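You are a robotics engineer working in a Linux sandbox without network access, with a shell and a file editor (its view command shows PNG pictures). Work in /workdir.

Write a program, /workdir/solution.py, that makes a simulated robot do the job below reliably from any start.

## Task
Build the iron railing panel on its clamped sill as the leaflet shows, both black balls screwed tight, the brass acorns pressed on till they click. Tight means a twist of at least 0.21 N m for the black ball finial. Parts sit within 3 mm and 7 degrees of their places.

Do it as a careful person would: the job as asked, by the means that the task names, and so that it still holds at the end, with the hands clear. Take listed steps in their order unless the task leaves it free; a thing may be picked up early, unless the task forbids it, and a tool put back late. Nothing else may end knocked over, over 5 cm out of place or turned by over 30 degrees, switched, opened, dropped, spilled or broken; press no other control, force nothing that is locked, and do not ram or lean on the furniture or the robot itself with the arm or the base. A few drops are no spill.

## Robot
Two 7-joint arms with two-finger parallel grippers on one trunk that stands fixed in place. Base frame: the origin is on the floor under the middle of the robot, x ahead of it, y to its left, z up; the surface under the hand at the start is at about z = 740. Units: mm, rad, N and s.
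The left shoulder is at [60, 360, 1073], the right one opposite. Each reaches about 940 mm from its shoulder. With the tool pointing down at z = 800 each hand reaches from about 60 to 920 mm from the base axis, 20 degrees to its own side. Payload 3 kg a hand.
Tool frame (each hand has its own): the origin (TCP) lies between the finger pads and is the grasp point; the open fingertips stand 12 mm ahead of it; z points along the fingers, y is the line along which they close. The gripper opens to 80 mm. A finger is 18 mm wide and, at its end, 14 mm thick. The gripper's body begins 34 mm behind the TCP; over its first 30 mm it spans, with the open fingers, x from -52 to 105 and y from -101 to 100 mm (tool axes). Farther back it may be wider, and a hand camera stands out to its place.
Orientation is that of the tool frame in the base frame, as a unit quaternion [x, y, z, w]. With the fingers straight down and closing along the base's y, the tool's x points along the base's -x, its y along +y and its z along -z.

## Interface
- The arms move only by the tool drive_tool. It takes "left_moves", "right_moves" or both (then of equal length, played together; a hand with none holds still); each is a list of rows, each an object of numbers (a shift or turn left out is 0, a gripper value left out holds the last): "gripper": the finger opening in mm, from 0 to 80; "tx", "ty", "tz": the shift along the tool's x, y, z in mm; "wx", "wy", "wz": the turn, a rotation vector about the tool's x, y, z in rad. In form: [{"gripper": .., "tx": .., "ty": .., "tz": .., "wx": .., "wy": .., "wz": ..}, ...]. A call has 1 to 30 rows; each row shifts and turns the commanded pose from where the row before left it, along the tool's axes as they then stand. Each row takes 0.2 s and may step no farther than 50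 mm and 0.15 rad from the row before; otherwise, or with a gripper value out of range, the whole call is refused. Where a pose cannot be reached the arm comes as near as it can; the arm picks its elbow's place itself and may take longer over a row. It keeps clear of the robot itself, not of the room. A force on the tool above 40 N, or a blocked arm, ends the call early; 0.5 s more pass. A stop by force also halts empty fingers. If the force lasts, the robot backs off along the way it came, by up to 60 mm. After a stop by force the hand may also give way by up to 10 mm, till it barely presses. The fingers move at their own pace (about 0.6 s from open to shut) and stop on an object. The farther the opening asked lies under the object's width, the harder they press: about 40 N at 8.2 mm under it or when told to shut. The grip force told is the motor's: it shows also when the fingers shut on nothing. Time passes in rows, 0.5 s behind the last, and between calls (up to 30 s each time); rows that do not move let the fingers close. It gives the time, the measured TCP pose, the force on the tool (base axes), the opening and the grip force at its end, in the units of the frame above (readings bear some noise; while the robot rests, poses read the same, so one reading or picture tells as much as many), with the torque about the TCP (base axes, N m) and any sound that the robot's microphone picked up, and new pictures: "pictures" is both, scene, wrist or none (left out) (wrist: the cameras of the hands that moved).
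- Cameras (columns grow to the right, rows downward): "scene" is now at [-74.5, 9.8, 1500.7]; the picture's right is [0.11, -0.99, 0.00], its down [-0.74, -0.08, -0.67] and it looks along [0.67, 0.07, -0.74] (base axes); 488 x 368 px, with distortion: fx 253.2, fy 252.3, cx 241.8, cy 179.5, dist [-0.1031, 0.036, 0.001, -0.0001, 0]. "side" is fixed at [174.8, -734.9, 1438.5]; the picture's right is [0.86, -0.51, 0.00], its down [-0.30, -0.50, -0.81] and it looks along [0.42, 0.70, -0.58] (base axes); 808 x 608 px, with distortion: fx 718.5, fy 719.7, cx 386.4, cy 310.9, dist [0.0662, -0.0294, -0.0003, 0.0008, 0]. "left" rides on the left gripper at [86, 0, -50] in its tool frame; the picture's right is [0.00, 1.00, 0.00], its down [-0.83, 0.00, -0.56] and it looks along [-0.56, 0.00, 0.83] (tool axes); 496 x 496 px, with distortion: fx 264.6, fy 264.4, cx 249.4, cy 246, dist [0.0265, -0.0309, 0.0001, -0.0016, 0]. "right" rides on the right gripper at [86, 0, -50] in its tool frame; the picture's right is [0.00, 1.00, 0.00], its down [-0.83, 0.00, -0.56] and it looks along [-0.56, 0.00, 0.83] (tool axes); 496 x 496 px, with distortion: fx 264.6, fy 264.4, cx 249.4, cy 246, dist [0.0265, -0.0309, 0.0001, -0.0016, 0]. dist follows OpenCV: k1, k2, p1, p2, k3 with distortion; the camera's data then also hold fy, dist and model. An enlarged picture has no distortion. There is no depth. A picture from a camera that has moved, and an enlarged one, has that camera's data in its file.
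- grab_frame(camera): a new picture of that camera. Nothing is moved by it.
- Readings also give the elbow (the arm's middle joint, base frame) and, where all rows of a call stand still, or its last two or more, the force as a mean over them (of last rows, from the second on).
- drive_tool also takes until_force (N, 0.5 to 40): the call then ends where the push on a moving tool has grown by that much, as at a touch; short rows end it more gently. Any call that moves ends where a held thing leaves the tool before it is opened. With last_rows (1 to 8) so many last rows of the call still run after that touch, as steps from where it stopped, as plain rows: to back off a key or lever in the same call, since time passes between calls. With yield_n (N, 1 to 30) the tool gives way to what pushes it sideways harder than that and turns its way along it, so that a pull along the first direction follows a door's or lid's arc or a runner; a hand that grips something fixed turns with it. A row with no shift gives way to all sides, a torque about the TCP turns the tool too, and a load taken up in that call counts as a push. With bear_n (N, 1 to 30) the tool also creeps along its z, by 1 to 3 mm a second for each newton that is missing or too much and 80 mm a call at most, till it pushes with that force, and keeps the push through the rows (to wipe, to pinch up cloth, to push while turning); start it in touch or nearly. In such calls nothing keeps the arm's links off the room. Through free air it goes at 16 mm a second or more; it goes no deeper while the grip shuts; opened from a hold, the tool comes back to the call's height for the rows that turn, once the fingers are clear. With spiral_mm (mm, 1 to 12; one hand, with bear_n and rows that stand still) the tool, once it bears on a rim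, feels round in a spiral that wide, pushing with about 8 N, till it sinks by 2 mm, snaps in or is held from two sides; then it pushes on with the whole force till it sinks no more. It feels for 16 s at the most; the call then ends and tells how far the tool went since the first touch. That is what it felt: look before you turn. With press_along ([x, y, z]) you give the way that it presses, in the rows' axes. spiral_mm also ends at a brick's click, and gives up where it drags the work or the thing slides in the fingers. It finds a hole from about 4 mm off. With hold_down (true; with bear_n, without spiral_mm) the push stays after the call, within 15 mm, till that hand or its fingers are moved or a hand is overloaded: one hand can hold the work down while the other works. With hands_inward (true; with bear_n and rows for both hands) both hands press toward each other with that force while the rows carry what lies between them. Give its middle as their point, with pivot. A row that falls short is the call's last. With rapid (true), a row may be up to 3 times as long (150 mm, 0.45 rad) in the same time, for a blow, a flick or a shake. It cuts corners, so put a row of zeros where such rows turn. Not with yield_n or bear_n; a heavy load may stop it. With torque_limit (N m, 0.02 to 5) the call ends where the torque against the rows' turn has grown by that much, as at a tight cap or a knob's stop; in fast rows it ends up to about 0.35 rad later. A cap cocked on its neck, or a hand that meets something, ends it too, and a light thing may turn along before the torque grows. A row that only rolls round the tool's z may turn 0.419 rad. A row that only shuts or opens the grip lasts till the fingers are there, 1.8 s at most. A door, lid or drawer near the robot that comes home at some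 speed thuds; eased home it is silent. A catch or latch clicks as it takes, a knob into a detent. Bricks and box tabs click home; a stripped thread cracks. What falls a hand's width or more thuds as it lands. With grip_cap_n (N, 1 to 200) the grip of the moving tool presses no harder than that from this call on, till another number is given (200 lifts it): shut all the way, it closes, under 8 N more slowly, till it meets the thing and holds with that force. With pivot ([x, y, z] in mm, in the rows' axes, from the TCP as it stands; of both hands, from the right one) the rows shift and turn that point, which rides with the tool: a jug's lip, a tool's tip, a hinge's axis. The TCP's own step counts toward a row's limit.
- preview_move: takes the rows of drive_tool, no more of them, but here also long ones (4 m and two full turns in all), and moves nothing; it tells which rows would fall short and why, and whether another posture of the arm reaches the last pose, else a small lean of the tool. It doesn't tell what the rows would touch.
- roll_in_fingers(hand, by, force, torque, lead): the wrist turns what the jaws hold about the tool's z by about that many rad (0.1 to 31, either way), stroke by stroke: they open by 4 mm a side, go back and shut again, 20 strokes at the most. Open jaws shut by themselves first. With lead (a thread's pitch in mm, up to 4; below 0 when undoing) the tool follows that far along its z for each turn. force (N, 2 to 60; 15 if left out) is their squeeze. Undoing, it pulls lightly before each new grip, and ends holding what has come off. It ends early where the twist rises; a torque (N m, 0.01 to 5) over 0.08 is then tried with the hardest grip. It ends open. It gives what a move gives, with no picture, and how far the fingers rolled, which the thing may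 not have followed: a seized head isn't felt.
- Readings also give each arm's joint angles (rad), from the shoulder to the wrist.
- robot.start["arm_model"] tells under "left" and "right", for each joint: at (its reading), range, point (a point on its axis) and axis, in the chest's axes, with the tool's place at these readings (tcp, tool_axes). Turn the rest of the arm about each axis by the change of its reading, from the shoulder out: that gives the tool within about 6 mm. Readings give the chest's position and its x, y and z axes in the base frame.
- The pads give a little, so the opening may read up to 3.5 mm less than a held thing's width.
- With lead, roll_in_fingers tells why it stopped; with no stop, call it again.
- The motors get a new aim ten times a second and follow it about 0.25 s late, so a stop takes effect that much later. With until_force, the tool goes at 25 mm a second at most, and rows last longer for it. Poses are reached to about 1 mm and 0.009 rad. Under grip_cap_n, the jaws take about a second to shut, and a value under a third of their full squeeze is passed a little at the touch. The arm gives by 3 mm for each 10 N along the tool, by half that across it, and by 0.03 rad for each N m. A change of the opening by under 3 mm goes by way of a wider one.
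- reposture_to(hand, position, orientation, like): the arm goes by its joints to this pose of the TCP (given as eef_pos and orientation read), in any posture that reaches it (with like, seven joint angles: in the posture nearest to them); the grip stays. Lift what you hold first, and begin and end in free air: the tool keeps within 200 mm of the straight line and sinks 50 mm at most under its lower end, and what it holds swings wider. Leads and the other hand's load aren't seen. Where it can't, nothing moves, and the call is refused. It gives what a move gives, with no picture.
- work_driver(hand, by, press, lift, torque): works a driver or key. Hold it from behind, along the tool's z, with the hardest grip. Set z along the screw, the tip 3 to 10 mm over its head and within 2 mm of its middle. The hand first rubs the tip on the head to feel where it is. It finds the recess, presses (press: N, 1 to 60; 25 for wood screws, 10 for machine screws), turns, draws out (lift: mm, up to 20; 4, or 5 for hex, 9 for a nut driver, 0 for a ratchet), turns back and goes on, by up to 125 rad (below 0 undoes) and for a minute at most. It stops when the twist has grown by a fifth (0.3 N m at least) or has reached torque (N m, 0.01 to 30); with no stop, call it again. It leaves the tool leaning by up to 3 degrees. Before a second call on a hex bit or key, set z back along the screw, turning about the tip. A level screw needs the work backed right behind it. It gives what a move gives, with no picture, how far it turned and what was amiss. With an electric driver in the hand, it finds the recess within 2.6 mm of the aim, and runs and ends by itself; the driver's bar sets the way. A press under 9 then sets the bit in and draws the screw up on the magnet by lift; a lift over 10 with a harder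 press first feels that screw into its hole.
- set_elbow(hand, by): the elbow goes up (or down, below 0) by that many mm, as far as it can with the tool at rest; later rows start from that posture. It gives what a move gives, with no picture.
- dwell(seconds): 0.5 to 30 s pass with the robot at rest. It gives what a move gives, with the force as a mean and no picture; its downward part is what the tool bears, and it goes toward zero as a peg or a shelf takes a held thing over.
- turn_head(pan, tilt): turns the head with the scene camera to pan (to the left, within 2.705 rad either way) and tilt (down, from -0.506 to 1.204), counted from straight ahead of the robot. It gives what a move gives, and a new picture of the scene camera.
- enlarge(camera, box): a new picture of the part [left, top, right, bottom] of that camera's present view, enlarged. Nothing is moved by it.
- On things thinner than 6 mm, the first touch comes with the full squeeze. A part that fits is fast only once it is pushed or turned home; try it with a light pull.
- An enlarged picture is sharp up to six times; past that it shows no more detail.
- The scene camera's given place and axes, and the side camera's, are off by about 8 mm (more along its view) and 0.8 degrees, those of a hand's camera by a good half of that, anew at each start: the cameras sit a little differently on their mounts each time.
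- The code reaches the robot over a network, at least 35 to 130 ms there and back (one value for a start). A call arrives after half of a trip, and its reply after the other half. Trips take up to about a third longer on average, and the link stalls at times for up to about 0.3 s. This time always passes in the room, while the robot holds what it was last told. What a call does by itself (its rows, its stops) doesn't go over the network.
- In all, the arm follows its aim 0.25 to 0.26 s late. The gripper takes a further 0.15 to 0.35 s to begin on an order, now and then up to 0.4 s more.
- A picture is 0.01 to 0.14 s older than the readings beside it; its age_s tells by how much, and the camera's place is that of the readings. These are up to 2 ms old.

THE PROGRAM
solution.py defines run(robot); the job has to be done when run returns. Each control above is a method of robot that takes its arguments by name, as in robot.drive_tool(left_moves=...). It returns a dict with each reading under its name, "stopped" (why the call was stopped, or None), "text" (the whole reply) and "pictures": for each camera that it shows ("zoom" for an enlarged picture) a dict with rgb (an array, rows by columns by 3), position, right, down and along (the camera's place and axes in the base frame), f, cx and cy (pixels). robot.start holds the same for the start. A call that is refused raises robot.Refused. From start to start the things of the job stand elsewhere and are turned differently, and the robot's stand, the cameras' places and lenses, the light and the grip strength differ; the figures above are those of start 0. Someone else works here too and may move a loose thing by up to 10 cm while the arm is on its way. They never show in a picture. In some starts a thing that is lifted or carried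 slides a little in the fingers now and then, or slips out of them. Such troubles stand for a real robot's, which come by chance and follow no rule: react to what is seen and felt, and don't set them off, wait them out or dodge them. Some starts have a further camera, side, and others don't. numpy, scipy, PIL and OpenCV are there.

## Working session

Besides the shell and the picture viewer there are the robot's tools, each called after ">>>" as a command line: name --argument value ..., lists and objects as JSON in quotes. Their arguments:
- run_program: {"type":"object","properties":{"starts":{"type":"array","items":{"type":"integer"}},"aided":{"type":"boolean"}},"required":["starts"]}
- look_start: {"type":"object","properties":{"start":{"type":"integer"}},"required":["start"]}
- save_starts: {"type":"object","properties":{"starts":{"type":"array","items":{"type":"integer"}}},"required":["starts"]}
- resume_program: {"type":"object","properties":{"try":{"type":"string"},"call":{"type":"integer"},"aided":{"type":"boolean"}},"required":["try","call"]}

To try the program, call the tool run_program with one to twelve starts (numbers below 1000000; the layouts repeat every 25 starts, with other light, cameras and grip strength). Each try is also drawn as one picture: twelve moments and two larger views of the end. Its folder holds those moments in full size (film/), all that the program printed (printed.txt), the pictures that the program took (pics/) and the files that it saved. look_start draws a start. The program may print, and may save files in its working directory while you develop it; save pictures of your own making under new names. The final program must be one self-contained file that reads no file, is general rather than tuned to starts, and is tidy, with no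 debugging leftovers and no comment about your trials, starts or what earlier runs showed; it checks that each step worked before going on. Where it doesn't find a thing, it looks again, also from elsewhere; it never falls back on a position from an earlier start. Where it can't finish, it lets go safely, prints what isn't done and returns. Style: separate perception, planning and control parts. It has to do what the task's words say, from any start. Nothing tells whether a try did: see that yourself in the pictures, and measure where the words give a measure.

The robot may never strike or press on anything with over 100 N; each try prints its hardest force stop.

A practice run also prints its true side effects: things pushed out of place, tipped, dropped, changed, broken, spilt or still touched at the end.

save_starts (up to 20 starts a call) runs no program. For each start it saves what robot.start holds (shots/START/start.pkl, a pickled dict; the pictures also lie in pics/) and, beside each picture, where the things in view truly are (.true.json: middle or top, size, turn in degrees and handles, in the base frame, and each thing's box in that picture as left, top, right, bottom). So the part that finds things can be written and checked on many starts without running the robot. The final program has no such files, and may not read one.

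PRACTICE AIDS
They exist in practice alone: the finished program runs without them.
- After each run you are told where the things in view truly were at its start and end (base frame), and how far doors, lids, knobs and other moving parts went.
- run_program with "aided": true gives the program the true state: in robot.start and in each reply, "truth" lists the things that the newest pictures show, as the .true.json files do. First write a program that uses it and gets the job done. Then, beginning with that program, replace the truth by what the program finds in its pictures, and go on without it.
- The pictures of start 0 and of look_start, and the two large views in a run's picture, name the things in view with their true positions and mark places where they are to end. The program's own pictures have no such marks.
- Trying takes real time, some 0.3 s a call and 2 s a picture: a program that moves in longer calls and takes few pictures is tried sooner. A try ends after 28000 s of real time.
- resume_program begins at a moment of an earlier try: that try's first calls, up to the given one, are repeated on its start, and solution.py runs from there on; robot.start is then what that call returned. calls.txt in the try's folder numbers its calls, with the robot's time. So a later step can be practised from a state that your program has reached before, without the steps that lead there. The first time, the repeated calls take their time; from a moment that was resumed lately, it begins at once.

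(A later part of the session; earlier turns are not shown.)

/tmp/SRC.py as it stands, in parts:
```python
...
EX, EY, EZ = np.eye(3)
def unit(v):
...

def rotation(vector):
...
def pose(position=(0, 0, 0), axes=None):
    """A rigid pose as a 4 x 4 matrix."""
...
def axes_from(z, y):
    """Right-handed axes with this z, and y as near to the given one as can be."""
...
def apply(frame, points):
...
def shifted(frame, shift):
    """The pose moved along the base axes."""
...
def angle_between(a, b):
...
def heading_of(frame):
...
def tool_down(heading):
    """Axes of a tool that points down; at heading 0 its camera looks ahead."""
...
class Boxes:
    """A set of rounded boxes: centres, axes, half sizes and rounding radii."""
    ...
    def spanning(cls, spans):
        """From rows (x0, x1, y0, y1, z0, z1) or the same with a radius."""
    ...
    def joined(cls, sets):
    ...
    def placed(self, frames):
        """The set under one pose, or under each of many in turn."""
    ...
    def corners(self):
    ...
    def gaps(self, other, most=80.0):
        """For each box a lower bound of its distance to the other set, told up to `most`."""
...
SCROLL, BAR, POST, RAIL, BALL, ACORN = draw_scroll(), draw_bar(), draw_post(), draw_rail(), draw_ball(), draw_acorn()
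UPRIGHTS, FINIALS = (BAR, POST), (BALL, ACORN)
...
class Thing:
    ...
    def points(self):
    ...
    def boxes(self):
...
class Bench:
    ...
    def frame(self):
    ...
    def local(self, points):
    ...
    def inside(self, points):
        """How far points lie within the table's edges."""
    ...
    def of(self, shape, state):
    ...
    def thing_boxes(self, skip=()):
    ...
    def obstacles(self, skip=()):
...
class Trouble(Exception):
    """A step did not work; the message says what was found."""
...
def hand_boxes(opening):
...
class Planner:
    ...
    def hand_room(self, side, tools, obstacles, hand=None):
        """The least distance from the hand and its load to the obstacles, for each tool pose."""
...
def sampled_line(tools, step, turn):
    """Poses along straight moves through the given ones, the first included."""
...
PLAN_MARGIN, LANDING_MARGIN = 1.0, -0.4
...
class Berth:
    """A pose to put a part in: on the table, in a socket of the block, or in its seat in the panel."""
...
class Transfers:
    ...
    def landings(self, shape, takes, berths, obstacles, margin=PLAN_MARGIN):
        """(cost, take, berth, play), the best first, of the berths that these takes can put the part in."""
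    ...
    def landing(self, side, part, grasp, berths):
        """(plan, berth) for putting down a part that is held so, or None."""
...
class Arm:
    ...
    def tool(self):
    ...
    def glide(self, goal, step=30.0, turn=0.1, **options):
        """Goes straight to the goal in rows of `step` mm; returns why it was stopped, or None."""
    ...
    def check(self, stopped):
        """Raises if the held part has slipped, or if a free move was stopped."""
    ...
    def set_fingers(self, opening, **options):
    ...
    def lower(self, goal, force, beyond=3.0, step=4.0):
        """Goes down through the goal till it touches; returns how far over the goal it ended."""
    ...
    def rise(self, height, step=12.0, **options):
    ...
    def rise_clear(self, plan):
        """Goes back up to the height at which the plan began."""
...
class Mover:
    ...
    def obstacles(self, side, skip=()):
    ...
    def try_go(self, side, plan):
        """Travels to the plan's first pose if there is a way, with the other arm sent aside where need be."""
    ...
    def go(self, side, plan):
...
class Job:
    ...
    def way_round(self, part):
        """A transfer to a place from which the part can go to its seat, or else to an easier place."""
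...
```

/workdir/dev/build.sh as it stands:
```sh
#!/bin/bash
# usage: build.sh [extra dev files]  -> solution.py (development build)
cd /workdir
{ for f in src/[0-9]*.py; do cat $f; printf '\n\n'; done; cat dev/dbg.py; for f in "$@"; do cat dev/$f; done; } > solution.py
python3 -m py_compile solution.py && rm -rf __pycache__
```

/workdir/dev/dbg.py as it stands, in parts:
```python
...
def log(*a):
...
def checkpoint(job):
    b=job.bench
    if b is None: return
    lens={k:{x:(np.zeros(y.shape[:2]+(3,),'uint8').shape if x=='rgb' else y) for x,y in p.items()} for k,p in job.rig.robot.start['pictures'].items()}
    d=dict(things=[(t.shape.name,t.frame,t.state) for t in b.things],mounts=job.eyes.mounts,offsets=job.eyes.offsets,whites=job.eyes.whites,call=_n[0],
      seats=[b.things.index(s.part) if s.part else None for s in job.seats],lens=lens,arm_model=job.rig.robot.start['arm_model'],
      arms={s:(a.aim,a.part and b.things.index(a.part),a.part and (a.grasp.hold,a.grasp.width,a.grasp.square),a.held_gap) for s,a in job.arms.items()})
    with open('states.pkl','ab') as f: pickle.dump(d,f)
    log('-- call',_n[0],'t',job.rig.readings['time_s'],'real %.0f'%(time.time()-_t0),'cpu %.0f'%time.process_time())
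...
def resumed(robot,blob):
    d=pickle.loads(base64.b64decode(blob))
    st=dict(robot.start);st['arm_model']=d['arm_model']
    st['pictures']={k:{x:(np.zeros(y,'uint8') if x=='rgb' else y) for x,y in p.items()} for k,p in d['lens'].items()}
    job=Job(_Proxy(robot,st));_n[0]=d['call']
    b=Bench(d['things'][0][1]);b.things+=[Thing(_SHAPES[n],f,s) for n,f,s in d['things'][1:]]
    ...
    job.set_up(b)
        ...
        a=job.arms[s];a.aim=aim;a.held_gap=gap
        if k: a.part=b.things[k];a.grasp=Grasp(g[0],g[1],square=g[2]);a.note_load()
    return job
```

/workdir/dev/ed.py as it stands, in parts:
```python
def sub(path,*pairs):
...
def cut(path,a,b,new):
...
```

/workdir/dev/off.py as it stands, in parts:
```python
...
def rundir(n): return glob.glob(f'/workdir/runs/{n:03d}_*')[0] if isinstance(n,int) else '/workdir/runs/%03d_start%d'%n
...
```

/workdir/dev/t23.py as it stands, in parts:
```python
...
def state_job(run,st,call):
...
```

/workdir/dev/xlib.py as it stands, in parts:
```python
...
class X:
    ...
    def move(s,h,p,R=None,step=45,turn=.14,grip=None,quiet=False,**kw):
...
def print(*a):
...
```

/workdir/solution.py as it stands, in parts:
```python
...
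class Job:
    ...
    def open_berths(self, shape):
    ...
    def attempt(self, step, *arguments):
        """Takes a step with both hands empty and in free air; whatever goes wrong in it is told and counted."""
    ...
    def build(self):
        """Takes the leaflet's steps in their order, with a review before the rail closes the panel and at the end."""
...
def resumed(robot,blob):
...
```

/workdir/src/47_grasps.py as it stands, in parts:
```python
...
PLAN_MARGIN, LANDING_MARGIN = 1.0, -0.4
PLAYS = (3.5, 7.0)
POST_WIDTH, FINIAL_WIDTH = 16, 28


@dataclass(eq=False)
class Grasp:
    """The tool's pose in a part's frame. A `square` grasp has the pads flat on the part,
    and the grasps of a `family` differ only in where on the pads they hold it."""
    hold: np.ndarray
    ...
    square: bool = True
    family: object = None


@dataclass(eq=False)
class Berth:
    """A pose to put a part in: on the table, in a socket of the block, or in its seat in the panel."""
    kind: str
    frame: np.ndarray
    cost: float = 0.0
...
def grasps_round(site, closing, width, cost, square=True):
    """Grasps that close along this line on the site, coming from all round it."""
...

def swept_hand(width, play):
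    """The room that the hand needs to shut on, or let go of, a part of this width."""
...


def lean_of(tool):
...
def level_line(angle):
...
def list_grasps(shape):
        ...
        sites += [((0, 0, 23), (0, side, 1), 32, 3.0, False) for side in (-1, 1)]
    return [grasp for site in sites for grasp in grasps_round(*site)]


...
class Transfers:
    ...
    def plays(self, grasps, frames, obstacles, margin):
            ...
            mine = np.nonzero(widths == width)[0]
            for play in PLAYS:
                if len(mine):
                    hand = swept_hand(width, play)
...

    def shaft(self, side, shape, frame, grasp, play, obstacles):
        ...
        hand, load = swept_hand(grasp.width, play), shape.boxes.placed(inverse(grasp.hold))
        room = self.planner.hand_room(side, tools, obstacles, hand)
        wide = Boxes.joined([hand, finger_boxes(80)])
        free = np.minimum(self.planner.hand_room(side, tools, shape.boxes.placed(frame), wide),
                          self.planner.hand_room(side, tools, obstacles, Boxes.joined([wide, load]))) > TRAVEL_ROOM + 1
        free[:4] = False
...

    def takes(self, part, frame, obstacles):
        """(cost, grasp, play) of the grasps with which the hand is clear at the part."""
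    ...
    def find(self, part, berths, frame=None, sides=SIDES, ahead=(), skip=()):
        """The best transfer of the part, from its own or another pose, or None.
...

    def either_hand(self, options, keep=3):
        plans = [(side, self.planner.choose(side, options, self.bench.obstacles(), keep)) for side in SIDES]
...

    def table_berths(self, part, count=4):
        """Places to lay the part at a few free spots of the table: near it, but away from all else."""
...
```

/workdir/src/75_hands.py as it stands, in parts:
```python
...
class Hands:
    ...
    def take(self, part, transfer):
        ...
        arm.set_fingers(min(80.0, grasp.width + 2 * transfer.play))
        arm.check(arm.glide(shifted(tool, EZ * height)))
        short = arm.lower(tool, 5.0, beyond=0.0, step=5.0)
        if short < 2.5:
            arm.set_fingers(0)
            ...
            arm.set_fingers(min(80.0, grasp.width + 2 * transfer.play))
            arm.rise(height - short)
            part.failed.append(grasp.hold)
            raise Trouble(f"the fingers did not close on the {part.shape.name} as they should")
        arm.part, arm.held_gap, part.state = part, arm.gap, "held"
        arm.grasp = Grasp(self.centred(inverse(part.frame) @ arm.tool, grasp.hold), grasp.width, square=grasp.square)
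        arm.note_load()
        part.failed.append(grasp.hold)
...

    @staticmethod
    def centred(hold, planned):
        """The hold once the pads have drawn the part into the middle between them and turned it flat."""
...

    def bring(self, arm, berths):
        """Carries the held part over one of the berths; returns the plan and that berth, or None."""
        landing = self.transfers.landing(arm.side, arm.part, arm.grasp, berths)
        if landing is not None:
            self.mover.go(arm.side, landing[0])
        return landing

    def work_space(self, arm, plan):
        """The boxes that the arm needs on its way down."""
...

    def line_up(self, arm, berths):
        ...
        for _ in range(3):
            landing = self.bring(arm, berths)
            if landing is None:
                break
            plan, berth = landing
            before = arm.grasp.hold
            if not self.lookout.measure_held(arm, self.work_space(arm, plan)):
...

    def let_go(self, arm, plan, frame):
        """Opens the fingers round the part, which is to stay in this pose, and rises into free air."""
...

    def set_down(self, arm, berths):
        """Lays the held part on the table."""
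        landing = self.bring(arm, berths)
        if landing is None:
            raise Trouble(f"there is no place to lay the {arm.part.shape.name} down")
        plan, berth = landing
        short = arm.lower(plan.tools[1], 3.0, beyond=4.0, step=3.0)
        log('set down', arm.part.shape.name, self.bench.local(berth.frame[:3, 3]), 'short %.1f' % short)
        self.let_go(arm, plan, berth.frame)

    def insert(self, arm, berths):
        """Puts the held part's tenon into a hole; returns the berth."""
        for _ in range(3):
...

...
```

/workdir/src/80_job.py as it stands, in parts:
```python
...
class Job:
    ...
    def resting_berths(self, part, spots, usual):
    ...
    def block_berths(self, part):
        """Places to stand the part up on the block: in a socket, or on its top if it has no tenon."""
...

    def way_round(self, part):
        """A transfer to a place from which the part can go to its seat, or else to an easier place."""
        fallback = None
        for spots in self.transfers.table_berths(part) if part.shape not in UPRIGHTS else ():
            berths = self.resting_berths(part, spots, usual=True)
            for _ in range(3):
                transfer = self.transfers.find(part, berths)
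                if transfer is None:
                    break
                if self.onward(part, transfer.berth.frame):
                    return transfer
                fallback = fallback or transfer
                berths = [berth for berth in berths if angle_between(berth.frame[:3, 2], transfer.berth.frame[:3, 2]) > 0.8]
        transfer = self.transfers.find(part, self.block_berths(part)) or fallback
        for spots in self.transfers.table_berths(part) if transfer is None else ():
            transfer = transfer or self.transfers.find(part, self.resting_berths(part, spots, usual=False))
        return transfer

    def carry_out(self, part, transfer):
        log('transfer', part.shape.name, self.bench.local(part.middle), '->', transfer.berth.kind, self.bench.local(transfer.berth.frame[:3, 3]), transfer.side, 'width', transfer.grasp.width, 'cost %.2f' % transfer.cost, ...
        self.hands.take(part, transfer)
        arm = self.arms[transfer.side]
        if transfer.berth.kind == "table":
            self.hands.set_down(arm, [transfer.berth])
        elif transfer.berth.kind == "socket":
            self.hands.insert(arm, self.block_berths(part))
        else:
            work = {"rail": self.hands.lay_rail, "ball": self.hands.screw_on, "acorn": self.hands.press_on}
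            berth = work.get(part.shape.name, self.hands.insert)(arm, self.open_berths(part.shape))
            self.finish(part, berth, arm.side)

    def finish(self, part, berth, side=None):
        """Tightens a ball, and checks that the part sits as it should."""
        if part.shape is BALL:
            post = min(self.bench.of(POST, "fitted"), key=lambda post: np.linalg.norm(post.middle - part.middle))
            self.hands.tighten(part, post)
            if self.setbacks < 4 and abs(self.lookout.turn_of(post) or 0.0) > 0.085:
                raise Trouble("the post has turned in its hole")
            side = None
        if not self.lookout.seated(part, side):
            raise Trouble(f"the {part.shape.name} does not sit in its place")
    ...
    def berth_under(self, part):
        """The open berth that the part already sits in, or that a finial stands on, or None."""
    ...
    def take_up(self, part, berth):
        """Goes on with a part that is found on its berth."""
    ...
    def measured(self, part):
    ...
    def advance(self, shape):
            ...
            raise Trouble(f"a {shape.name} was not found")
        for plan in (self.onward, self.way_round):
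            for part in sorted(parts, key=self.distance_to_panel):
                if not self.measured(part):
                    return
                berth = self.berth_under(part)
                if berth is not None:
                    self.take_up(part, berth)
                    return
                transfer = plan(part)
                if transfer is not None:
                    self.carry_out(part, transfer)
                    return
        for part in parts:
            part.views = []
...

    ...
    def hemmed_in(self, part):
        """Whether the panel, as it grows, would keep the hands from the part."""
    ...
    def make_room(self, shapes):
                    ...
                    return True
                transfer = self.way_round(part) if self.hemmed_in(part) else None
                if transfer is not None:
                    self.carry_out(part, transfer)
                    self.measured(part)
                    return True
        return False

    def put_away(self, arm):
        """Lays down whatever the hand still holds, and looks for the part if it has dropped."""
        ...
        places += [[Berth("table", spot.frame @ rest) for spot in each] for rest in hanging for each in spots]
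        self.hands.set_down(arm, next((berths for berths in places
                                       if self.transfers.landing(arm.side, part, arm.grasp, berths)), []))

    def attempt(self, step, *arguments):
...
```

```bash
cd /workdir/dev; cat > t30.py <<'E'
from t23 import *
job=state_job(21,27,92);b=job.bench
p=min(b.of(BALL,'loose'),key=lambda p:np.linalg.norm(b.local(p.middle)-(61,155,19)))
for k in range(3):
    t=job.way_round(p)
    print(b.local(t.berth.frame[:3,3]),t.cost,t.side,t.play,t.grasp.hold[:3,3],heading_of(t.berth.frame@t.grasp.hold),t.taking.joints)
    print([job.transfers.landing(t.side,p,t.grasp,[t.berth]) is not None for _ in range(4)])
job=state_job(21,27,110);b=job.bench;arm=job.arms['left'];p=arm.part
print(arm.grasp.hold)
for h in range(24):
    be=Berth('table',b.frame@pose((160,375,0),rotation(EZ*h*np.pi/12)))
    L=job.transfers.landings(p.shape,[(0.,arm.grasp)],[be],b.obstacles([p]),LANDING_MARGIN)
    print(h,len(L),L and L[0][3],[job.transfers.landing('left',p,arm.grasp,[be]) is not None for _ in range(2)],end='; ')
E
python3 t30.py
```

```text
[160. 375.   0.] 7.8036326849740405 left 7.0 [ 0.  0. 27.] -1.044244080582859 [ 1.06  0.58 -0.61  2.13  0.59  0.6   1.76]
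[False, False, False, True]
[160. 375.   0.] 4.811549268835027 left 7.0 [ 0.  0. 27.] -2.0914416317794564 [ 1.12  0.61 -0.67  2.12  0.65  0.62  1.72]
[False, False, True, False]
[160. 375.   0.] 6.198333113752772 left 7.0 [ 0.  0. 27.] -1.0442440805828586 [ 0.75  0.5  -0.3   2.15  0.29  0.53  1.96]
[False, False, False, False]
[[ 0.   -1.    0.    0.  ]
 [-1.    0.    0.   -0.43]
 [-0.    0.   -1.   27.11]
 [ 0.    0.    0.    1.  ]]
0 1 7.0 [False, True]; 1 1 7.0 [True, True]; 2 1 7.0 [True, False]; 3 1 7.0 [False, True]; 4 1 7.0 [False, False]; 5 1 7.0 [False, False]; 6 1 7.0 [False, False]; 7 1 7.0 [False, False]; 8 1 7.0 [False, False]; 9 1 7.0 [False, False]; 10 1 7.0 [False, False]; 11 1 7.0 [False, False]; 12 1 7.0 [False, False]; 13 1 7.0 [False, False]; 14 1 7.0 [False, False]; 15 1 7.0 [False, False]; 16 1 7.0 [True, False]; 17 0 [] [False, False]; 18 0 [] [False, False]; 19 1 7.0 [False, False]; 20 1 7.0 [False, False]; 21 1 7.0 [False, False]; 22 1 7.0 [False, False]; 23 1 7.0 [False, True]; 
```

```bash
cd /workdir/dev; cat > /tmp/e.py <<'E'
import sys; sys.path.insert(0,'/workdir/dev')
from ed import *
sub('47_grasps.py',
('''PLAYS = (3.5, 7.0)
''','''PLAYS = (3.5, 7.0)
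HOOK_PLAY, RUN_IN = 2.4, 16.0
'''),
('''    """The tool's pose in a part's frame. A `square` grasp has the pads flat on the part,
    and the grasps of a `family` differ only in where on the pads they hold it."""''',
'''    """The tool's pose in a part's frame. A `square` grasp has the pads flat on the part, a `hooked` one has
    a finger in the part's hollow, and the grasps of a `family` differ only in where on the pads they hold it."""'''),
('''    family: object = None

''','''    family: object = None
    hooked: bool = False

    def run_up(self, tool):
        """The pose from which the fingers go in along their own length."""
        return tool @ pose((0, 0, -RUN_IN * self.hooked))

'''),
('''def swept_hand(''','''def hooked_grasps():
    """Grasps of a scroll by its two curls, with one finger inside the heart."""
    grasps = []
    for face, sign in itertools.product((EX, -EX), (1, -1)):
        axes, family = axes_from(face, sign * EZ), object()
        grasps += [Grasp(pose((0, 0, 59.4) - depth * face, axes), 19.5, 1.5 + extra, False, family, True)
                   for depth, extra in ((6.5, 0.0), (8.5, 0.1), (10.5, 0.3), (12.5, 0.8))]
    return grasps


def swept_hand('''),
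('''    return [grasp for site in sites for grasp in grasps_round(*site)]
''','''    return [grasp for site in sites for grasp in grasps_round(*site)] + (hooked_grasps() if shape is SCROLL else [])
'''),
('''            for play in PLAYS:
                if len(mine):''','''            for play in (HOOK_PLAY,) if grasps[mine[0]].hooked else PLAYS:
                if len(mine):'''),
('''        room = self.planner.hand_room(side, tools, obstacles, hand)
        wide''','''        room = self.planner.hand_room(side, tools, obstacles, hand)
        if grasp.hooked:
            room = np.minimum(room, self.planner.hand_room(side, grasp.run_up(tools), obstacles, hand))
        wide'''),
('''    def either_hand(''','''    def drags(self, part):
        """(room, shift), the best first, of the level shifts that take a part freely toward open table."""
        bench, others = self.bench, self.bench.thing_boxes([part])
        avoided = Boxes.joined([others, Boxes.spanning([(-30, 30, -170, 170, 0, 200)]).placed(bench.frame)])
        ways = [level_line(k * np.pi / 6) for k in range(12)]
        if part.shape is RAIL:
            ways = [sign * unit(np.cross(part.frame[:3, 1], EZ)) for sign in (1, -1)]
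        least, found = min(part.boxes().gaps(others).min(), 2.0) - 1.0, []
        for way, length in itertools.product(ways, (25.0, 50.0)):
            frames = np.array([shifted(part.frame, share * length * way) for share in np.linspace(0.2, 1, 5)])
            end = part.shape.boxes.placed(frames[-1])
            if part.shape.boxes.placed(frames).gaps(others).min() > least and bench.inside(end.corners()).min() > 15:
                found.append((end.gaps(avoided).min(), length * way))
        return sorted(found, key=lambda each: -each[0])

    def drag(self, part):
        """(side, plan) for setting the shut fingertips on top of a part and drawing it along, or None."""
        spot = apply(part.frame, (0, 0, 54)) if part.shape is SCROLL else part.middle
        near = np.linalg.norm(part.points[:, :2] - spot[:2], axis=1) < 20
        tip = np.r_[spot[:2], part.points[near, 2].max()]
        obstacles, hand, options = self.bench.obstacles([part]), hand_boxes(0), []
        for rank, (_, shift) in enumerate(self.drags(part)[:6]):
            for heading, lean in itertools.product(np.arange(12) * np.pi / 6, (0, 0.4, -0.4, 0.8, -0.8)):
                axes = tool_down(heading) @ rotation(EY * lean)
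                touch = pose(tip, axes) @ pose((-FINGERTIP[0] * np.sign(lean), 0, -FINGERTIP[1]))
                tools = [shifted(touch, EZ * 160), touch, shifted(touch, shift), shifted(touch, shift + EZ * 160)]
                if self.planner.hand_room(None, np.array(sampled_line(tools, 12.0, 1.0)), obstacles, hand).min() > 3:
                    options.append((rank + abs(lean), tools[:3], None))
        return self.either_hand(options)

    def either_hand('''),
('''POST_WIDTH, FINIAL_WIDTH = 16, 28
''','''POST_WIDTH, FINIAL_WIDTH = 16, 28
FINGERTIP = (6.0, 12.0)
'''))
sub('75_hands.py',
('''        arm.check(arm.glide(shifted(tool, EZ * height)))
        short = arm.lower(tool, 5.0, beyond=0.0, step=5.0)
''','''        near = grasp.run_up(tool)
        arm.check(arm.glide(shifted(near, EZ * (height + tool[2, 3] - near[2, 3]))))
        short = arm.lower(near, 5.0, beyond=0.0, step=5.0)
        if grasp.hooked and short < 2.5:
            short = arm.lower(tool, 3.0, beyond=0.0, step=2.0)
'''),
('''            arm.rise(height - short)
''','''            arm.rise_clear(transfer.taking)
'''),
('''grasp.width, square=grasp.square)''','''grasp.width,
                          square=grasp.square, hooked=grasp.hooked)'''),
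('''    @staticmethod
    def centred(''','''    def drag(self, part, side, plan):
        """Draws a part that the fingers cannot get round toward open table, under their tips."""
        arm, shift = self.arms[side], plan.tools[2][:3, 3] - plan.tools[1][:3, 3]
        self.mover.go(side, plan)
        part.views = []
        arm.set_fingers(0)
        start = arm.lower(plan.tools[1], 3.0, beyond=6.0, step=3.0)
        if -5.0 < start < 5.0:
            arm.rise(-0.5 if part.shape in FINIALS else -1.5)
            touch = arm.tool
            log('drag', part.shape.name, self.bench.local(part.middle), shift, 'short %.1f' % start, arm.force, 'lean %.2f' % lean_of(touch))
            arm.glide(shifted(arm.aim, shift), 4.0, until_force=15.0)
            log('  dragged', arm.force, arm.tool[:3, 3] - touch[:3, 3])
            part.frame = shifted(part.frame, (arm.tool[:3, 3] - touch[:3, 3]) * (1, 1, 0))
        arm.rise_clear(plan)

    @staticmethod
    def centred('''))
cut('80_job.py','''    def way_round(self''','''    def carry_out(''','''    def way_round(self, part):
        """A transfer to a place from which the part can go to its seat, or else to an easier place."""
        fallback, found = None, []
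        for spots in self.transfers.table_berths(part) if part.shape not in UPRIGHTS else ():
            berths = self.resting_berths(part, spots, usual=True)
            for _ in range(3):
                transfer = self.transfers.find(part, berths)
                if transfer is None:
                    break
                onward = self.onward(part, transfer.berth.frame)
                if onward is not None:
                    found.append((transfer.cost + onward.cost, transfer))
                    break
                fallback = fallback or transfer
                berths = [berth for berth in berths if angle_between(berth.frame[:3, 2], transfer.berth.frame[:3, 2]) > 0.8]
        if found:
            return min(found, key=lambda each: each[0])[1]
        transfer = self.transfers.find(part, self.block_berths(part)) or fallback
        for spots in self.transfers.table_berths(part) if transfer is None else ():
            transfer = transfer or self.transfers.find(part, self.resting_berths(part, spots, usual=False))
        return transfer

    def move_aside(self, part):
        """Carries the part to a better place, or else drags it; tells whether a hand got to it."""
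        transfer = self.way_round(part)
        if transfer is not None:
            self.carry_out(part, transfer)
            return True
        drag = self.transfers.drag(part)
        if drag is not None:
            self.hands.drag(part, *drag)
        return drag is not None

    def fit(self, part):
        """Brings the part straight to its seat; tells whether there was a way."""
        berth = self.berth_under(part)
        transfer = self.onward(part) if berth is None else None
        if berth is not None:
            self.take_up(part, berth)
        elif transfer is not None:
            self.carry_out(part, transfer)
        return berth is not None or transfer is not None

''')
sub('80_job.py',
('''        if transfer.berth.kind == "table":
            self.hands.set_down(arm, [transfer.berth])
''','''        if transfer.berth.kind == "table":
            if not self.hands.set_down(arm, [transfer.berth]):
                self.put_away(arm)
'''),
('''        for plan in (self.onward, self.way_round):
            for part in sorted(parts, key=self.distance_to_panel):
                if not self.measured(part):
                    return
                berth = self.berth_under(part)
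                if berth is not None:
                    self.take_up(part, berth)
                    return
                transfer = plan(part)
                if transfer is not None:
                    self.carry_out(part, transfer)
                    return
''','''        for move in (self.fit, self.move_aside):
            for part in sorted(parts, key=self.distance_to_panel):
                if not self.measured(part) or move(part):
                    return
'''),
('''                transfer = self.way_round(part) if self.hemmed_in(part) else None
                if transfer is not None:
                    self.carry_out(part, transfer)
                    self.measured(part)
''','''                if self.hemmed_in(part) and self.berth_under(part) is None and self.move_aside(part):
                    self.measured(part)
'''),
('''        self.hands.set_down(arm, next((berths for berths in places
                                       if self.transfers.landing(arm.side, part, arm.grasp, berths)), []))
''','''        if not any(self.hands.set_down(arm, berths) for berths in places):
            raise Trouble(f"there is no place to lay the {part.shape.name} down")
'''))
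cut('75_hands.py','''    def set_down(''','''    def insert(''','''    def set_down(self, arm, berths):
        """Lays the held part on the table; tells whether the hand gets to one of the berths."""
        landing = self.transfers.landing(arm.side, arm.part, arm.grasp, berths)
        if landing is None or not self.mover.try_go(arm.side, landing[0]):
            return False
        plan, berth = landing
        short = arm.lower(plan.tools[1], 3.0, beyond=4.0, step=3.0)
        log('set down', arm.part.shape.name, self.bench.local(berth.frame[:3, 3]), 'short %.1f' % short)
        self.let_go(arm, plan, berth.frame)
        return True

''')
cut('75_hands.py','''    def bring(''','''    def work_space(''','')
sub('75_hands.py',('''            landing = self.bring(arm, berths)
            if landing is None:
                break
            plan, berth = landing
''','''            landing = self.transfers.landing(arm.side, arm.part, arm.grasp, berths)
            if landing is None:
                break
            plan, berth = landing
            self.mover.go(arm.side, plan)
'''))
E
python3 /tmp/e.py; sed -i 's/(a.grasp.hold,a.grasp.width,a.grasp.square)/(a.grasp.hold,a.grasp.width,a.grasp.square,a.grasp.hooked)/; s/Grasp(g\[0\],g\[1\],square=g\[2\])/Grasp(g[0],g[1],square=g[2],hooked=len(g)>3 and g[3])/' dbg.py t23.py
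cat > t29.py <<'E'
from t23 import *
import re
for st in (26,27,34,38,46,35):
    L=open(rundir((21,st))+'/out.txt').read()
    call=int(re.findall(r'TROUBLE no \w+ can be taken hold of (\d+)',L)[1])
    job=state_job(21,st,call);b=job.bench;p=b.of(SCROLL if st!=35 else RAIL,'loose')[0]
    T=job.transfers.takes(p,p.frame,b.obstacles([p]))
    print(st,call,len(T),[(round(t[1].width),t[1].hold[:3,3].round(1)) for t in T])
    t=time.time();w=job.way_round(p);print('  way',w and (w.cost,w.side,b.local(w.berth.frame[:3,3]),w.grasp.hold[:3,3]),time.time()-t)
    t=time.time();d=job.transfers.drag(p);print('  drag',d and (d[0],d[1].cost,d[1].tools[2][:3,3]-d[1].tools[1][:3,3],lean_of(d[1].tools[1])),time.time()-t)
E
python3 t29.py
```

```text
26 315 0 []
  way None 0.9546618461608887
  drag ('right', np.float64(0.4814451617525244), array([-50.,   0.,   0.]), 0.0) 2.187392234802246
27 254 4 [(20, array([-6.5,  0. , 59.4])), (20, array([-8.5,  0. , 59.4])), (20, array([-10.5,   0. ,  59.4])), (20, array([-12.5,   0. ,  59.4]))]
  way (np.float64(4.1175772329023355), 'right', array([ 197.25, -453.78,    7.75]), array([-6.5,  0. , 59.4])) 3.340759515762329
  drag ('right', np.float64(0.5375599482973618), array([-12.5 ,  21.65,   0.  ]), 0.0) 2.0669050216674805
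34 247 6 [(20, array([-8.5,  0. , 59.4])), (20, array([-10.5,   0. ,  59.4])), (20, array([-12.5,   0. ,  59.4])), (20, array([-8.5,  0. , 59.4])), (20, array([-10.5,   0. ,  59.4])), (20, array([-12.5,   0. ,  59.4]))]
  way (np.float64(5.160244031087819), 'right', array([ 222.25, -421.22,    7.75]), array([-8.5,  0. , 59.4])) 3.060692548751831
  drag ('left', np.float64(1.3121082818922338), array([-50.,   0.,   0.]), 0.0) 2.0324547290802
38 304 0 []
  way None 0.8750364780426025
  drag None 2.013902425765991
46 245 4 [(20, array([-6.5,  0. , 59.4])), (20, array([-8.5,  0. , 59.4])), (20, array([-10.5,   0. ,  59.4])), (20, array([-12.5,   0. ,  59.4]))]
  way (np.float64(3.5475847884897234), 'right', array([ 210.  , -400.5 ,    7.75]), array([-6.5,  0. , 59.4])) 4.193260669708252
  drag ('right', np.float64(0.4151929572163549), array([43.3, 25. ,  0. ]), 0.0) 2.1372859477996826
35 595 62 [(12, array([8.1, 2.2, 1.4])), (12, array([9.5, 2.6, 1.7])), (12, array([ 8.6, -1.8,  1.5])), (12, array([10.1, -3.5,  1.8])), (12, array([7. , 8.1, 1.2])), (12, array([6.4, 0. , 1.1])), (12, array([8.4, 0. , 1.5])), (12, array([9.8, 0. , 1.7])), (12, array([ 7.9, -4. ,  1.4])), (12, array([7.9, 4. , 1.4])), (12, array([ 8.9, -6. ,  1.6])), (12, array([8.9, 6. , 1.6])), (12, array([ 8.1, -2.2,  1.4])), (12, array([ 9.5, -2.6,  1.7])), (12, array([8.6, 1.8, 1.5])), (12, array([ 7. , -8.1,  1.2])), (12, array([10.1,  3.5,  1.8])), (12, array([ 8.5, -5. ,  1.5])), (12, array([ 8.8, -0.5,  1.6])), (12, array([10.6,  0.7,  1.9])), (12, array([8.5, 5. , 1.5])), (12, array([8.8, 0.5, 1.6])), (12, array([10.6, -0.7,  1.9])), (12, array([8.1, 2.2, 1.4])), (12, array([9.5, 2.6, 1.7])), (12, array([ 8.6, -1.8,  1.5])), (12, array([7. , 8.1, 1.2])), (12, array([10.1, -3.5,  1.8])), (12, array([6.4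, 0. , 1.1])), (12, array([8.4, 0. , 1.5])), (12, array([9.8, 0. , 1.7])), (12, array([7.9, 4. , 1.4])), (12, array([ 7.9, -4. ,  1.4])), (12, array([8.9, 6. , 1.6])), (12, array([ 8.9, -6. ,  1.6])), (12, array([ 8.1, -2.2,  1.4])), (12, array([ 9.5, -2.6,  1.7])), (12, array([8.6, 1.8, 1.5])), (12, array([10.1,  3.5,  1.8])), (12, array([ 7. , -8.1,  1.2])), (12, array([ 9.5, -2.6, -1.7])), (12, array([10.1,  3.5, -1.8])), (12, array([ 6.4,  0. , -1.1])), (12, array([ 8.4,  0. , -1.5])), (12, array([ 9.8,  0. , -1.7])), (12, array([ 7.9,  4. , -1.4])), (12, array([ 7.9, -4. , -1.4])), (12, array([ 8.9,  6. , -1.6])), (12, array([ 8.9, -6. , -1.6])), (12, array([ 9.5,  2.6, -1.7])), (12, array([10.1, -3.5, -1.8])), (12, array([ 9.5, -2.6, -1.7])), (12, array([10.1,  3.5, -1.8])), (12, array([ 6.4,  0. , -1.1])), (12, array([ 8.4,  0. , -1.5])), (12, array([ 9.8,  0. , -1.7])), (12, array([ 7.9, -4. , -1.4])), (12, array([ 7.9,  4. , -1.4])), (12, array([ 8.9, -6. , -1.6])), (12, array([ 8.9,  6. , -1.6])), (12, array([ 9.5,  2.6, -1.7])), (12, array([10.1, -3.5, -1.8]))]
  way None 1.5198767185211182
  drag ('left', np.float64(0.4500246825539911), array([ 0.66, 24.99,  0.  ]), 0.0) 1.8444774150848389
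```

```bash
cd /workdir/dev; cat > t31.py <<'E'
from t23 import *
import re
for st in (26,27,34,38,46):
    L=open(rundir((21,st))+'/out.txt').read()
    call=int(re.findall(r'TROUBLE no \w+ can be taken hold of (\d+)',L)[1])
    last=state_job(21,st,call);p0=last.bench.of(SCROLL,'loose')[0]
    calls=[int(x) for x in re.findall(r'-- call (\d+)',L)]
    job=state_job(21,st,calls[0]);b=job.bench;p=min(b.of(SCROLL,'loose'),key=lambda p:np.linalg.norm(p.middle-p0.middle));p.frame=p0.frame
    T=job.transfers.takes(p,p.frame,b.obstacles([p]))
    print(st,calls[:8],len(T),[(round(t[1].width)) for t in T])
    t=time.time();w=job.way_round(p);print('  way',w and (w.cost,w.side,b.local(w.berth.frame[:3,3]),w.grasp.hold[:3,3]),time.time()-t)
    t=time.time();d=job.transfers.drag(p);print('  drag',d and (d[0],d[1].cost,d[1].tools[2][:3,3]-d[1].tools[1][:3,3],lean_of(d[1].tools[1])),time.time()-t)
    if st==26:
        for g in job.transfers.grasps['scroll']:
            if g.hooked and (p.frame@g.hold)[2,2]<0:
                h=swept_hand(g.width,HOOK_PLAY).placed(p.frame@g.hold);print(h.gaps(b.obstacles([p]),5).round(1))
E
python3 t31.py
```

```text
26 [60, 89, 130, 140, 180, 192, 200, 241] 4 [20, 20, 20, 20]
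  way (np.float64(4.446462092672597), 'right', array([ 231.22, -387.25,    7.75]), array([-10.5,   0. ,  59.4])) 3.102734327316284
  drag ('right', np.float64(0.331241046666655), array([-50.,   0.,   0.]), 0.0) 2.1000585556030273
[ 3  5  5  1  5  5  3  5  5  1  5  5 -1  5  5  5  5  5]
[3 5 5 3 5 5 5 5 5 3 5 5 0 5 5 5 5 5]
[5 5 5 5 5 5 5 5 5 5 5 5 2 5 5 5 5 5]
[5 5 5 5 5 5 5 5 5 5 5 5 4 5 5 5 5 5]
[ 1  5  5  3  5  5  1  5  5  3  5  5 -1  5  5  5  5  5]
[3 5 5 3 5 5 3 5 5 5 5 5 0 5 5 5 5 5]
[5 5 5 5 5 5 5 5 5 5 5 5 2 5 5 5 5 5]
[5 5 5 5 5 5 5 5 5 5 5 5 4 5 5 5 5 5]
27 [57, 92, 110, 116, 116, 177, 209, 246] 4 [20, 20, 20, 20]
  way (np.float64(4.511738758389397), 'right', array([ 206.22, -487.25,    7.75]), array([-6.5,  0. , 59.4])) 3.936534881591797
  drag ('right', np.float64(0.5632614359398439), array([-12.5 ,  21.65,   0.  ]), 0.0) 1.8977091312408447
34 [59, 73, 81, 110, 122, 163, 208, 238] 6 [20, 20, 20, 20, 20, 20]
  way (np.float64(5.522829995539553), 'right', array([ 222.25, -421.22,    7.75]), array([-8.5,  0. , 59.4])) 3.480893135070801
  drag ('left', np.float64(1.2344110967701196), array([-50.,   0.,   0.]), 0.0) 2.2562077045440674
38 [58, 104, 127, 140, 179, 190, 197, 238] 4 [20, 20, 20, 20]
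  way (np.float64(4.207079477582631), 'right', array([ 210.  , -449.5 ,    7.75]), array([-6.5,  0. , 59.4])) 3.6561520099639893
  drag ('right', np.float64(0.5372768088727283), array([21.65, 12.5 ,  0.  ]), 0.0) 1.9864678382873535
46 [57, 90, 135, 135, 175, 206, 238, 238] 4 [20, 20, 20, 20]
  way (np.float64(3.6403328631945215), 'right', array([ 210.  , -400.5 ,    7.75]), array([-6.5,  0. , 59.4])) 3.8202712535858154
  drag ('right', np.float64(0.45566470917816776), array([43.3, 25. ,  0. ]), 0.0) 2.0641443729400635
```

```bash
cd /workdir/dev; cat > res.py <<'E'
# usage: res.py RUN:START:CALL ... [body-file]  -> solution.py that resumes from those checkpoints
import sys,pickle,base64,subprocess
blobs=[];body='def body(job):\n    job.build()\n'
for a in sys.argv[1:]:
    if ':' not in a: body=open('/workdir/dev/'+a).read();continue
    run,st,call=map(int,a.split(':'))
    with open('/workdir/runs/%03d_start%d/states.pkl'%(run,st),'rb') as f:
        while True:
            d=pickle.load(f)
            if d['call']==call: break
    blobs.append(([float(x) for s in ('left','right') for x in d['arms'][s][0][:3,3]],base64.b64encode(pickle.dumps(d))))
open('/workdir/dev/_res.py','w').write('BLOBS=%r\n'%blobs+body+'''
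def run(robot):
    here=np.r_[robot.start['left_eef_pos'],robot.start['right_eef_pos']]
    try: body(resumed(robot,min(BLOBS,key=lambda b:np.abs(here-b[0]).sum())[1]))
    except Exception: log(traceback.format_exc())
    log('time',time.time()-_t0,time.process_time())
''')
subprocess.run(['/workdir/dev/build.sh','_res.py'])
E
cat > b4.py <<'E'
def body(job):
    shape=SCROLL if job.open_berths(SCROLL) else RAIL
    for _ in range(4):
        if job.open_berths(shape): job.attempt(job.advance,shape)
E
grep -E "TROUBLE no" ../runs/021_start26/out.txt ../runs/021_start34/out.txt | head -3;grep -E "TROUBLE no" ../runs/021_start34/out.txt | head -1; python3 res.py 21:26:305 21:34:238 21:35:595 b4.py
```

```text
../runs/021_start26/out.txt:TROUBLE no scroll can be taken hold of 305 
../runs/021_start26/out.txt:TROUBLE no scroll can be taken hold of 315 
../runs/021_start26/out.txt:TROUBLE no scroll can be taken hold of 327 
TROUBLE no scroll can be taken hold of 238 
```

>>> resume_program --try "021_start34" --call 238

```text
start 34: the program ran to its end; ended at 513 s after 59 calls; force stops 0; side effects: none; picture: runs/022_start34/film.png
truly, at the start (base frame, mm): twisted bar middle [505.0, 365.0, 835.0], turned -90.0 degrees; twisted bar middle [505.0, 305.0, 835.0], turned -90.0 degrees; twisted bar middle [505.0, 245.0, 835.0], turned -90.0 degrees; plain end post middle [405.0, 335.0, 834.0], turned -90.0 degrees; plain end post middle [405.0, 275.0, 834.0], turned -90.0 degrees; heart scroll middle [513.0, -24.0, 752.0], turned 19.0 degrees; heart scroll middle [265.0, -238.0, 748.0], turned 92.0 degrees; heart scroll middle [471.0, -281.0, 765.0], turned 11.0 degrees; heart scroll middle [430.0, -199.0, 756.0], turned -12.0 degrees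; punched top rail middle [322.0, 82.0, 756.0], turned -86.0 degrees; black ball finial middle [585.0, 168.0, 759.0], turned 10.0 degrees; black ball finial middle [677.0, 289.0, 759.0], turned -177.0 degrees; brass acorn finial middle [289.0, -457.0, 761.0], turned -174.0 degrees; brass acorn finial middle [340.0, -342.0, 761.0], turned 132.0 degrees; brass acorn finial middle [725.0, -296.0, 761.0], turned 115.0 degrees; leaflet middle [773.0, 8.0, 873.0], turned -89.0 degrees
truly, at the end (base frame, mm): twisted bar middle [505.0, 365.0, 835.0], turned -90.0 degrees; twisted bar middle [505.0, 305.0, 835.0], turned -90.0 degrees; twisted bar middle [505.0, 245.0, 835.0], turned -90.0 degrees; plain end post middle [405.0, 335.0, 834.0], turned -90.0 degrees; plain end post middle [405.0, 275.0, 834.0], turned -90.0 degrees; heart scroll middle [465.0, 7.0, 793.0], turned -90.0 degrees; heart scroll middle [465.0, -67.0, 793.0], turned 90.0 degrees; heart scroll middle [465.0, -142.0, 793.0], turned -90.0 degrees; heart scroll middle [465.0, 82.0, 793.0], turned -90.0 degrees; punched top rail middle [322.0, 82.0, 756.0], turned -86.0 degrees; black ball finial middle [585.0, 168.0, 759.0], turned 10.0 degrees; black ball finial middle [677.0, 289.0, 759.0], turned -177.0 degrees; brass acorn finial middle [289.0, -457.0, 761.0], turned -174.0 degrees; brass acorn finial middle [340.0, -342.0, 761.0], turned 132.0 degrees; brass acorn finial middle [725.0, -296.0, 761.0], turned 115.0 degrees; leaflet middle [773.0, 8.0, 873.0], turned -89.0 degrees
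```

>>> resume_program --try "021_start26" --call 305

```text
start 26: the program ran to its end; ended at 715 s after 79 calls; force stops 0; side effects: none; picture: runs/023_start26/film.png
truly, at the start (base frame, mm): twisted bar middle [605.0, 365.0, 835.0], turned -90.0 degrees; twisted bar middle [605.0, 305.0, 835.0], turned -90.0 degrees; twisted bar middle [605.0, 245.0, 835.0], turned -90.0 degrees; plain end post middle [505.0, 335.0, 834.0], turned -90.0 degrees; plain end post middle [505.0, 275.0, 834.0], turned -90.0 degrees; heart scroll middle [753.0, -276.0, 748.0], turned 120.0 degrees; heart scroll middle [520.0, -63.0, 753.0], turned -149.0 degrees; heart scroll middle [521.0, -180.0, 753.0], turned -24.0 degrees; heart scroll middle [632.0, -60.0, 750.0], turned -119.0 degrees; punched top rail middle [400.0, -69.0, 756.0], turned -97.0 degrees; black ball finial middle [482.0, 76.0, 759.0], turned 63.0 degrees; black ball finial middle [664.0, 307.0, 759.0], turned 161.0 degrees; brass acorn finial middle [474.0, -392.0, 761.0], turned 159.0 degrees; brass acorn finial middle [470.0, -284.0, 761.0], turned -86.0 degrees; brass acorn finial middle [384.0, -363.0, 761.0], turned 114.0 degrees; leaflet middle [817.0, 37.0, 873.0], turned -86.0 degrees
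truly, at the end (base frame, mm): twisted bar middle [605.0, 365.0, 835.0], turned -90.0 degrees; twisted bar middle [605.0, 305.0, 835.0], turned -90.0 degrees; twisted bar middle [605.0, 245.0, 835.0], turned -90.0 degrees; plain end post middle [505.0, 335.0, 834.0], turned -90.0 degrees; plain end post middle [505.0, 275.0, 834.0], turned -90.0 degrees; heart scroll middle [565.0, 7.0, 793.0], turned 90.0 degrees; heart scroll middle [868.0, -356.0, 748.0], turned 143.0 degrees; heart scroll middle [492.0, -178.0, 748.0], turned -22.0 degrees; heart scroll middle [799.0, 341.0, 748.0], turned -159.0 degrees; punched top rail middle [400.0, -69.0, 756.0], turned -97.0 degrees; black ball finial middle [482.0, 76.0, 759.0], turned 63.0 degrees; black ball finial middle [664.0, 307.0, 759.0], turned 161.0 degrees; brass acorn finial middle [474.0, -392.0, 761.0], turned 159.0 degrees; brass acorn finial middle [470.0, -284.0, 761.0], turned -86.0 degrees; brass acorn finial middle [384.0, -363.0, 761.0], turned 114.0 degrees; leaflet middle [817.0, 37.0, 873.0], turned -86.0 degrees
```

>>> resume_program --try "021_start35" --call 595

```text
start 35: the program ran to its end; ended at 1103 s after 72 calls; force stops 0; side effects: none; picture: runs/024_start35/film.png
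truly, at the start (base frame, mm): twisted bar middle [555.0, 415.0, 835.0], turned -90.0 degrees; twisted bar middle [555.0, 355.0, 835.0], turned -90.0 degrees; twisted bar middle [555.0, 295.0, 835.0], turned -90.0 degrees; plain end post middle [455.0, 385.0, 834.0], turned -90.0 degrees; plain end post middle [455.0, 325.0, 834.0], turned -90.0 degrees; heart scroll middle [576.0, -109.0, 750.0], turned -127.0 degrees; heart scroll middle [422.0, -281.0, 748.0], turned -12.0 degrees; heart scroll middle [332.0, 35.0, 748.0], turned -5.0 degrees; heart scroll middle [313.0, -283.0, 748.0], turned -51.0 degrees; punched top rail middle [412.0, 50.0, 753.0], turned -93.0 degrees; black ball finial middle [468.0, 124.0, 759.0], turned 55.0 degrees; black ball finial middle [662.0, 73.0, 759.0], turned -97.0 degrees; brass acorn finial middle [666.0, -167.0, 761.0], turned 153.0 degrees; brass acorn finial middle [470.0, -486.0, 761.0], turned -135.0 degrees; brass acorn finial middle [311.0, -110.0, 761.0], turned -89.0 degrees; leaflet middle [822.0, -48.0, 873.0], turned -85.0 degrees
truly, at the end (base frame, mm): twisted bar middle [515.0, 94.0, 836.0], turned -90.0 degrees; twisted bar middle [515.0, 20.0, 836.0], turned -91.0 degrees; twisted bar middle [515.0, -56.0, 836.0], turned -90.0 degrees; plain end post middle [515.0, -131.0, 835.0], turned -90.0 degrees; plain end post middle [515.0, 170.0, 835.0], turned -90.0 degrees; heart scroll middle [558.0, 59.0, 763.0], turned 91.0 degrees; heart scroll middle [395.0, 7.0, 748.0], turned 154.0 degrees; heart scroll middle [516.0, 132.0, 793.0], turned -90.0 degrees; heart scroll middle [515.0, -18.0, 793.0], turned -90.0 degrees; punched top rail middle [514.0, 20.0, 908.0], turned -90.0 degrees; black ball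 finial middle [701.0, 244.0, 759.0], turned 23.0 degrees; black ball finial middle [662.0, 73.0, 759.0], turned -97.0 degrees; brass acorn finial middle [666.0, -167.0, 761.0], turned 153.0 degrees; brass acorn finial middle [470.0, -486.0, 761.0], turned -135.0 degrees; brass acorn finial middle [311.0, -110.0, 761.0], turned -89.0 degrees; leaflet middle [822.0, -48.0, 873.0], turned -85.0 degrees
```

```bash
cd /workdir/runs; for r in 022_start34 023_start26 024_start35; do echo "== $r"; cut -c1-200 $r/out.txt | grep -v "^  perch" | head -34; done; ls 023_start26; head -5 023_start26/calls.txt
```

```text
== 022_start34
inspect scroll [0, 1] 0.89 0.88 [ -35.05 -169.2    16.08] (0.3511993684594776, 0.004584013285480411)
transfer scroll [ -35.05 -169.2    16.08] -> table [ 222.25 -421.22    7.75] right width 19.5 cost 5.18 leans 0.35 0.00
still there scroll 2 0.90 0.96 0.5
grip scroll right short -1.7 gap 20.0 of 19.5 [1.1 1.5 0.5] lean 0.35
set down scroll [ 222.25 -421.22    7.75] short -0.1
-- call 261 t 459.2 real 413 cpu 6
inspect scroll [3, 4] 1.00 0.85 [ 209.23 -399.62    7.75] (1.0023700232770547, 0.009203020470554045)
transfer scroll [ 209.23 -399.62    7.75] -> seat [  0.  112.5  28.8] right width 52 cost 3.28 leans 0.52 1.05
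still there scroll 5 1.00 0.77 0.4
grip scroll right short 0.1 gap 51.9 of 52.0 [ 0.2 -0.4  0.5] lean 0.52
held scroll [6, 7] 0.80 0.79 slide [0.91 0.29 0.45] turn [ 2.66  9.66 -5.73]
insert scroll [  0.  112.5  28.8] short -0.5 [0.2 0.3 1.8] lean 1.06
seated? scroll [8, 9] 0.74 0.83 [ 0.09 -0.88 -0.21] lean 0.012
-- call 297 t 513.1 real 474 cpu 8
time 473.7727301120758 7.989043057
== 023_start26
inspect scroll [0, 1] 0.99 0.85 [ -44.42 -150.18   12.52] (0.15341959121135704, 0.005543535944245022)
drag scroll [ -44.42 -150.18   12.52] [-50.   0.   0.] short -0.0 [-0.8 -0.8  3.4] lean 0.00
  dragged [ 0.7 -0.3 -1.2] [-49.4  -0.4  -1.5]
-- call 322 t 579.1 real 369 cpu 6
inspect scroll [2, 3, 4] 1.00 0.05 [ -93.26 -151.01   10.14] (5.325114622798504, 0.18168600513178776)
  again 0.97 0.20 [ -81.38 -170.31    8.32]
  found? scroll [ -49.23 -149.23   12.86] 1.00 0.87
-- call 340 t 610.8 real 400 cpu 15
inspect scroll [7, 8] 0.96 0.89 [ -49.67 -149.37   12.13] (2.4676555224927603, 0.03914607718279865)
drag scroll [ -49.67 -149.37   12.13] [-25.   0.   0.] short -0.1 [-1.3 -0.1  3.5] lean 0.00
  dragged [0.7 0.1 0.4] [-25.6  -0.6  -0.9]
-- call 357 t 654.8 real 430 cpu 19
inspect scroll [9, 10, 11] 1.00 0.11 [ -71.83 -149.48   27.89] (15.204988204688377, 1.0452341057761716)
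  again 1.00 0.90 [ -55.4  -149.16    7.38]
drag scroll [ -55.4  -149.16    7.38] [-25.   0.   0.] short 1.8 [-1.  -0.4  2.1] lean 0.00
  dragged [ 0.6 -0.2  0.8] [-26.1   0.7  -0.5]
-- call 384 t 714.9 real 474 cpu 29
time 473.588262796402 29.037703822
== 024_start35
inspect rail [0, 1, 2] 0.99 0.95 [  9.19 497.13  12.5 ] (3.8203728753200767, 0.01639624098472074)
drag rail [  9.19 497.13  12.5 ] [ 0.25 25.    0.  ] short -0.0 [-0.4  0.4  5.5] lean 0.00
  dragged [ 0.5 -0.3  0.5] [-0.5 25.2 -1.7]
-- call 616 t 1025.9 real 788 cpu 6
inspect rail [3, 4, 5] 0.98 0.96 [  9.29 513.75   4.  ] (12.094874904113068, 1.5707957076549393)
transfer rail [  9.29 513.75   4.  ] -> seat [  0.    0.  167.8] left width 25 cost 0.91 leans 0.00 0.00
still there rail 6 0.24 0.94 0.7
grip rail left short -0.4 gap 25.1 of 25.0 [ 0.3 -0.2 -0.3] lean 0.00
held rail [7, 8] 0.37 0.86 slide [-0.34  0.55  2.63] turn [-0.02 -8.83  4.38]
held rail [9, 10] 0.32 0.93 slide [0.76 0.26 0.95] turn [ 0.    7.98 -2.79]
rail before [-0.1  0.5 -4.9] [ 0.02  0.04 -0.02]
rail short -1.0 [-0.9  0.2 -2.5] [0.07 0.   0.01] [ 0.48  0.4  -0.98]
seated? rail [11, 12] 0.43 0.98 [ 0.2  -0.23 -1.41] lean 0.002
-- call 667 t 1102.2 real 864 cpu 11
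time 863.952999830246 10.591582777
calls.txt
film
film.png
out.txt
pics
printed.txt
shots.pkl
solution.py
states.pkl
trace.txt
1 1.1 s drive_tool
2 2.1 s drive_tool
3 3.1 s drive_tool
4 5.4 s reposture_to
5 8.0 s reposture_to
```

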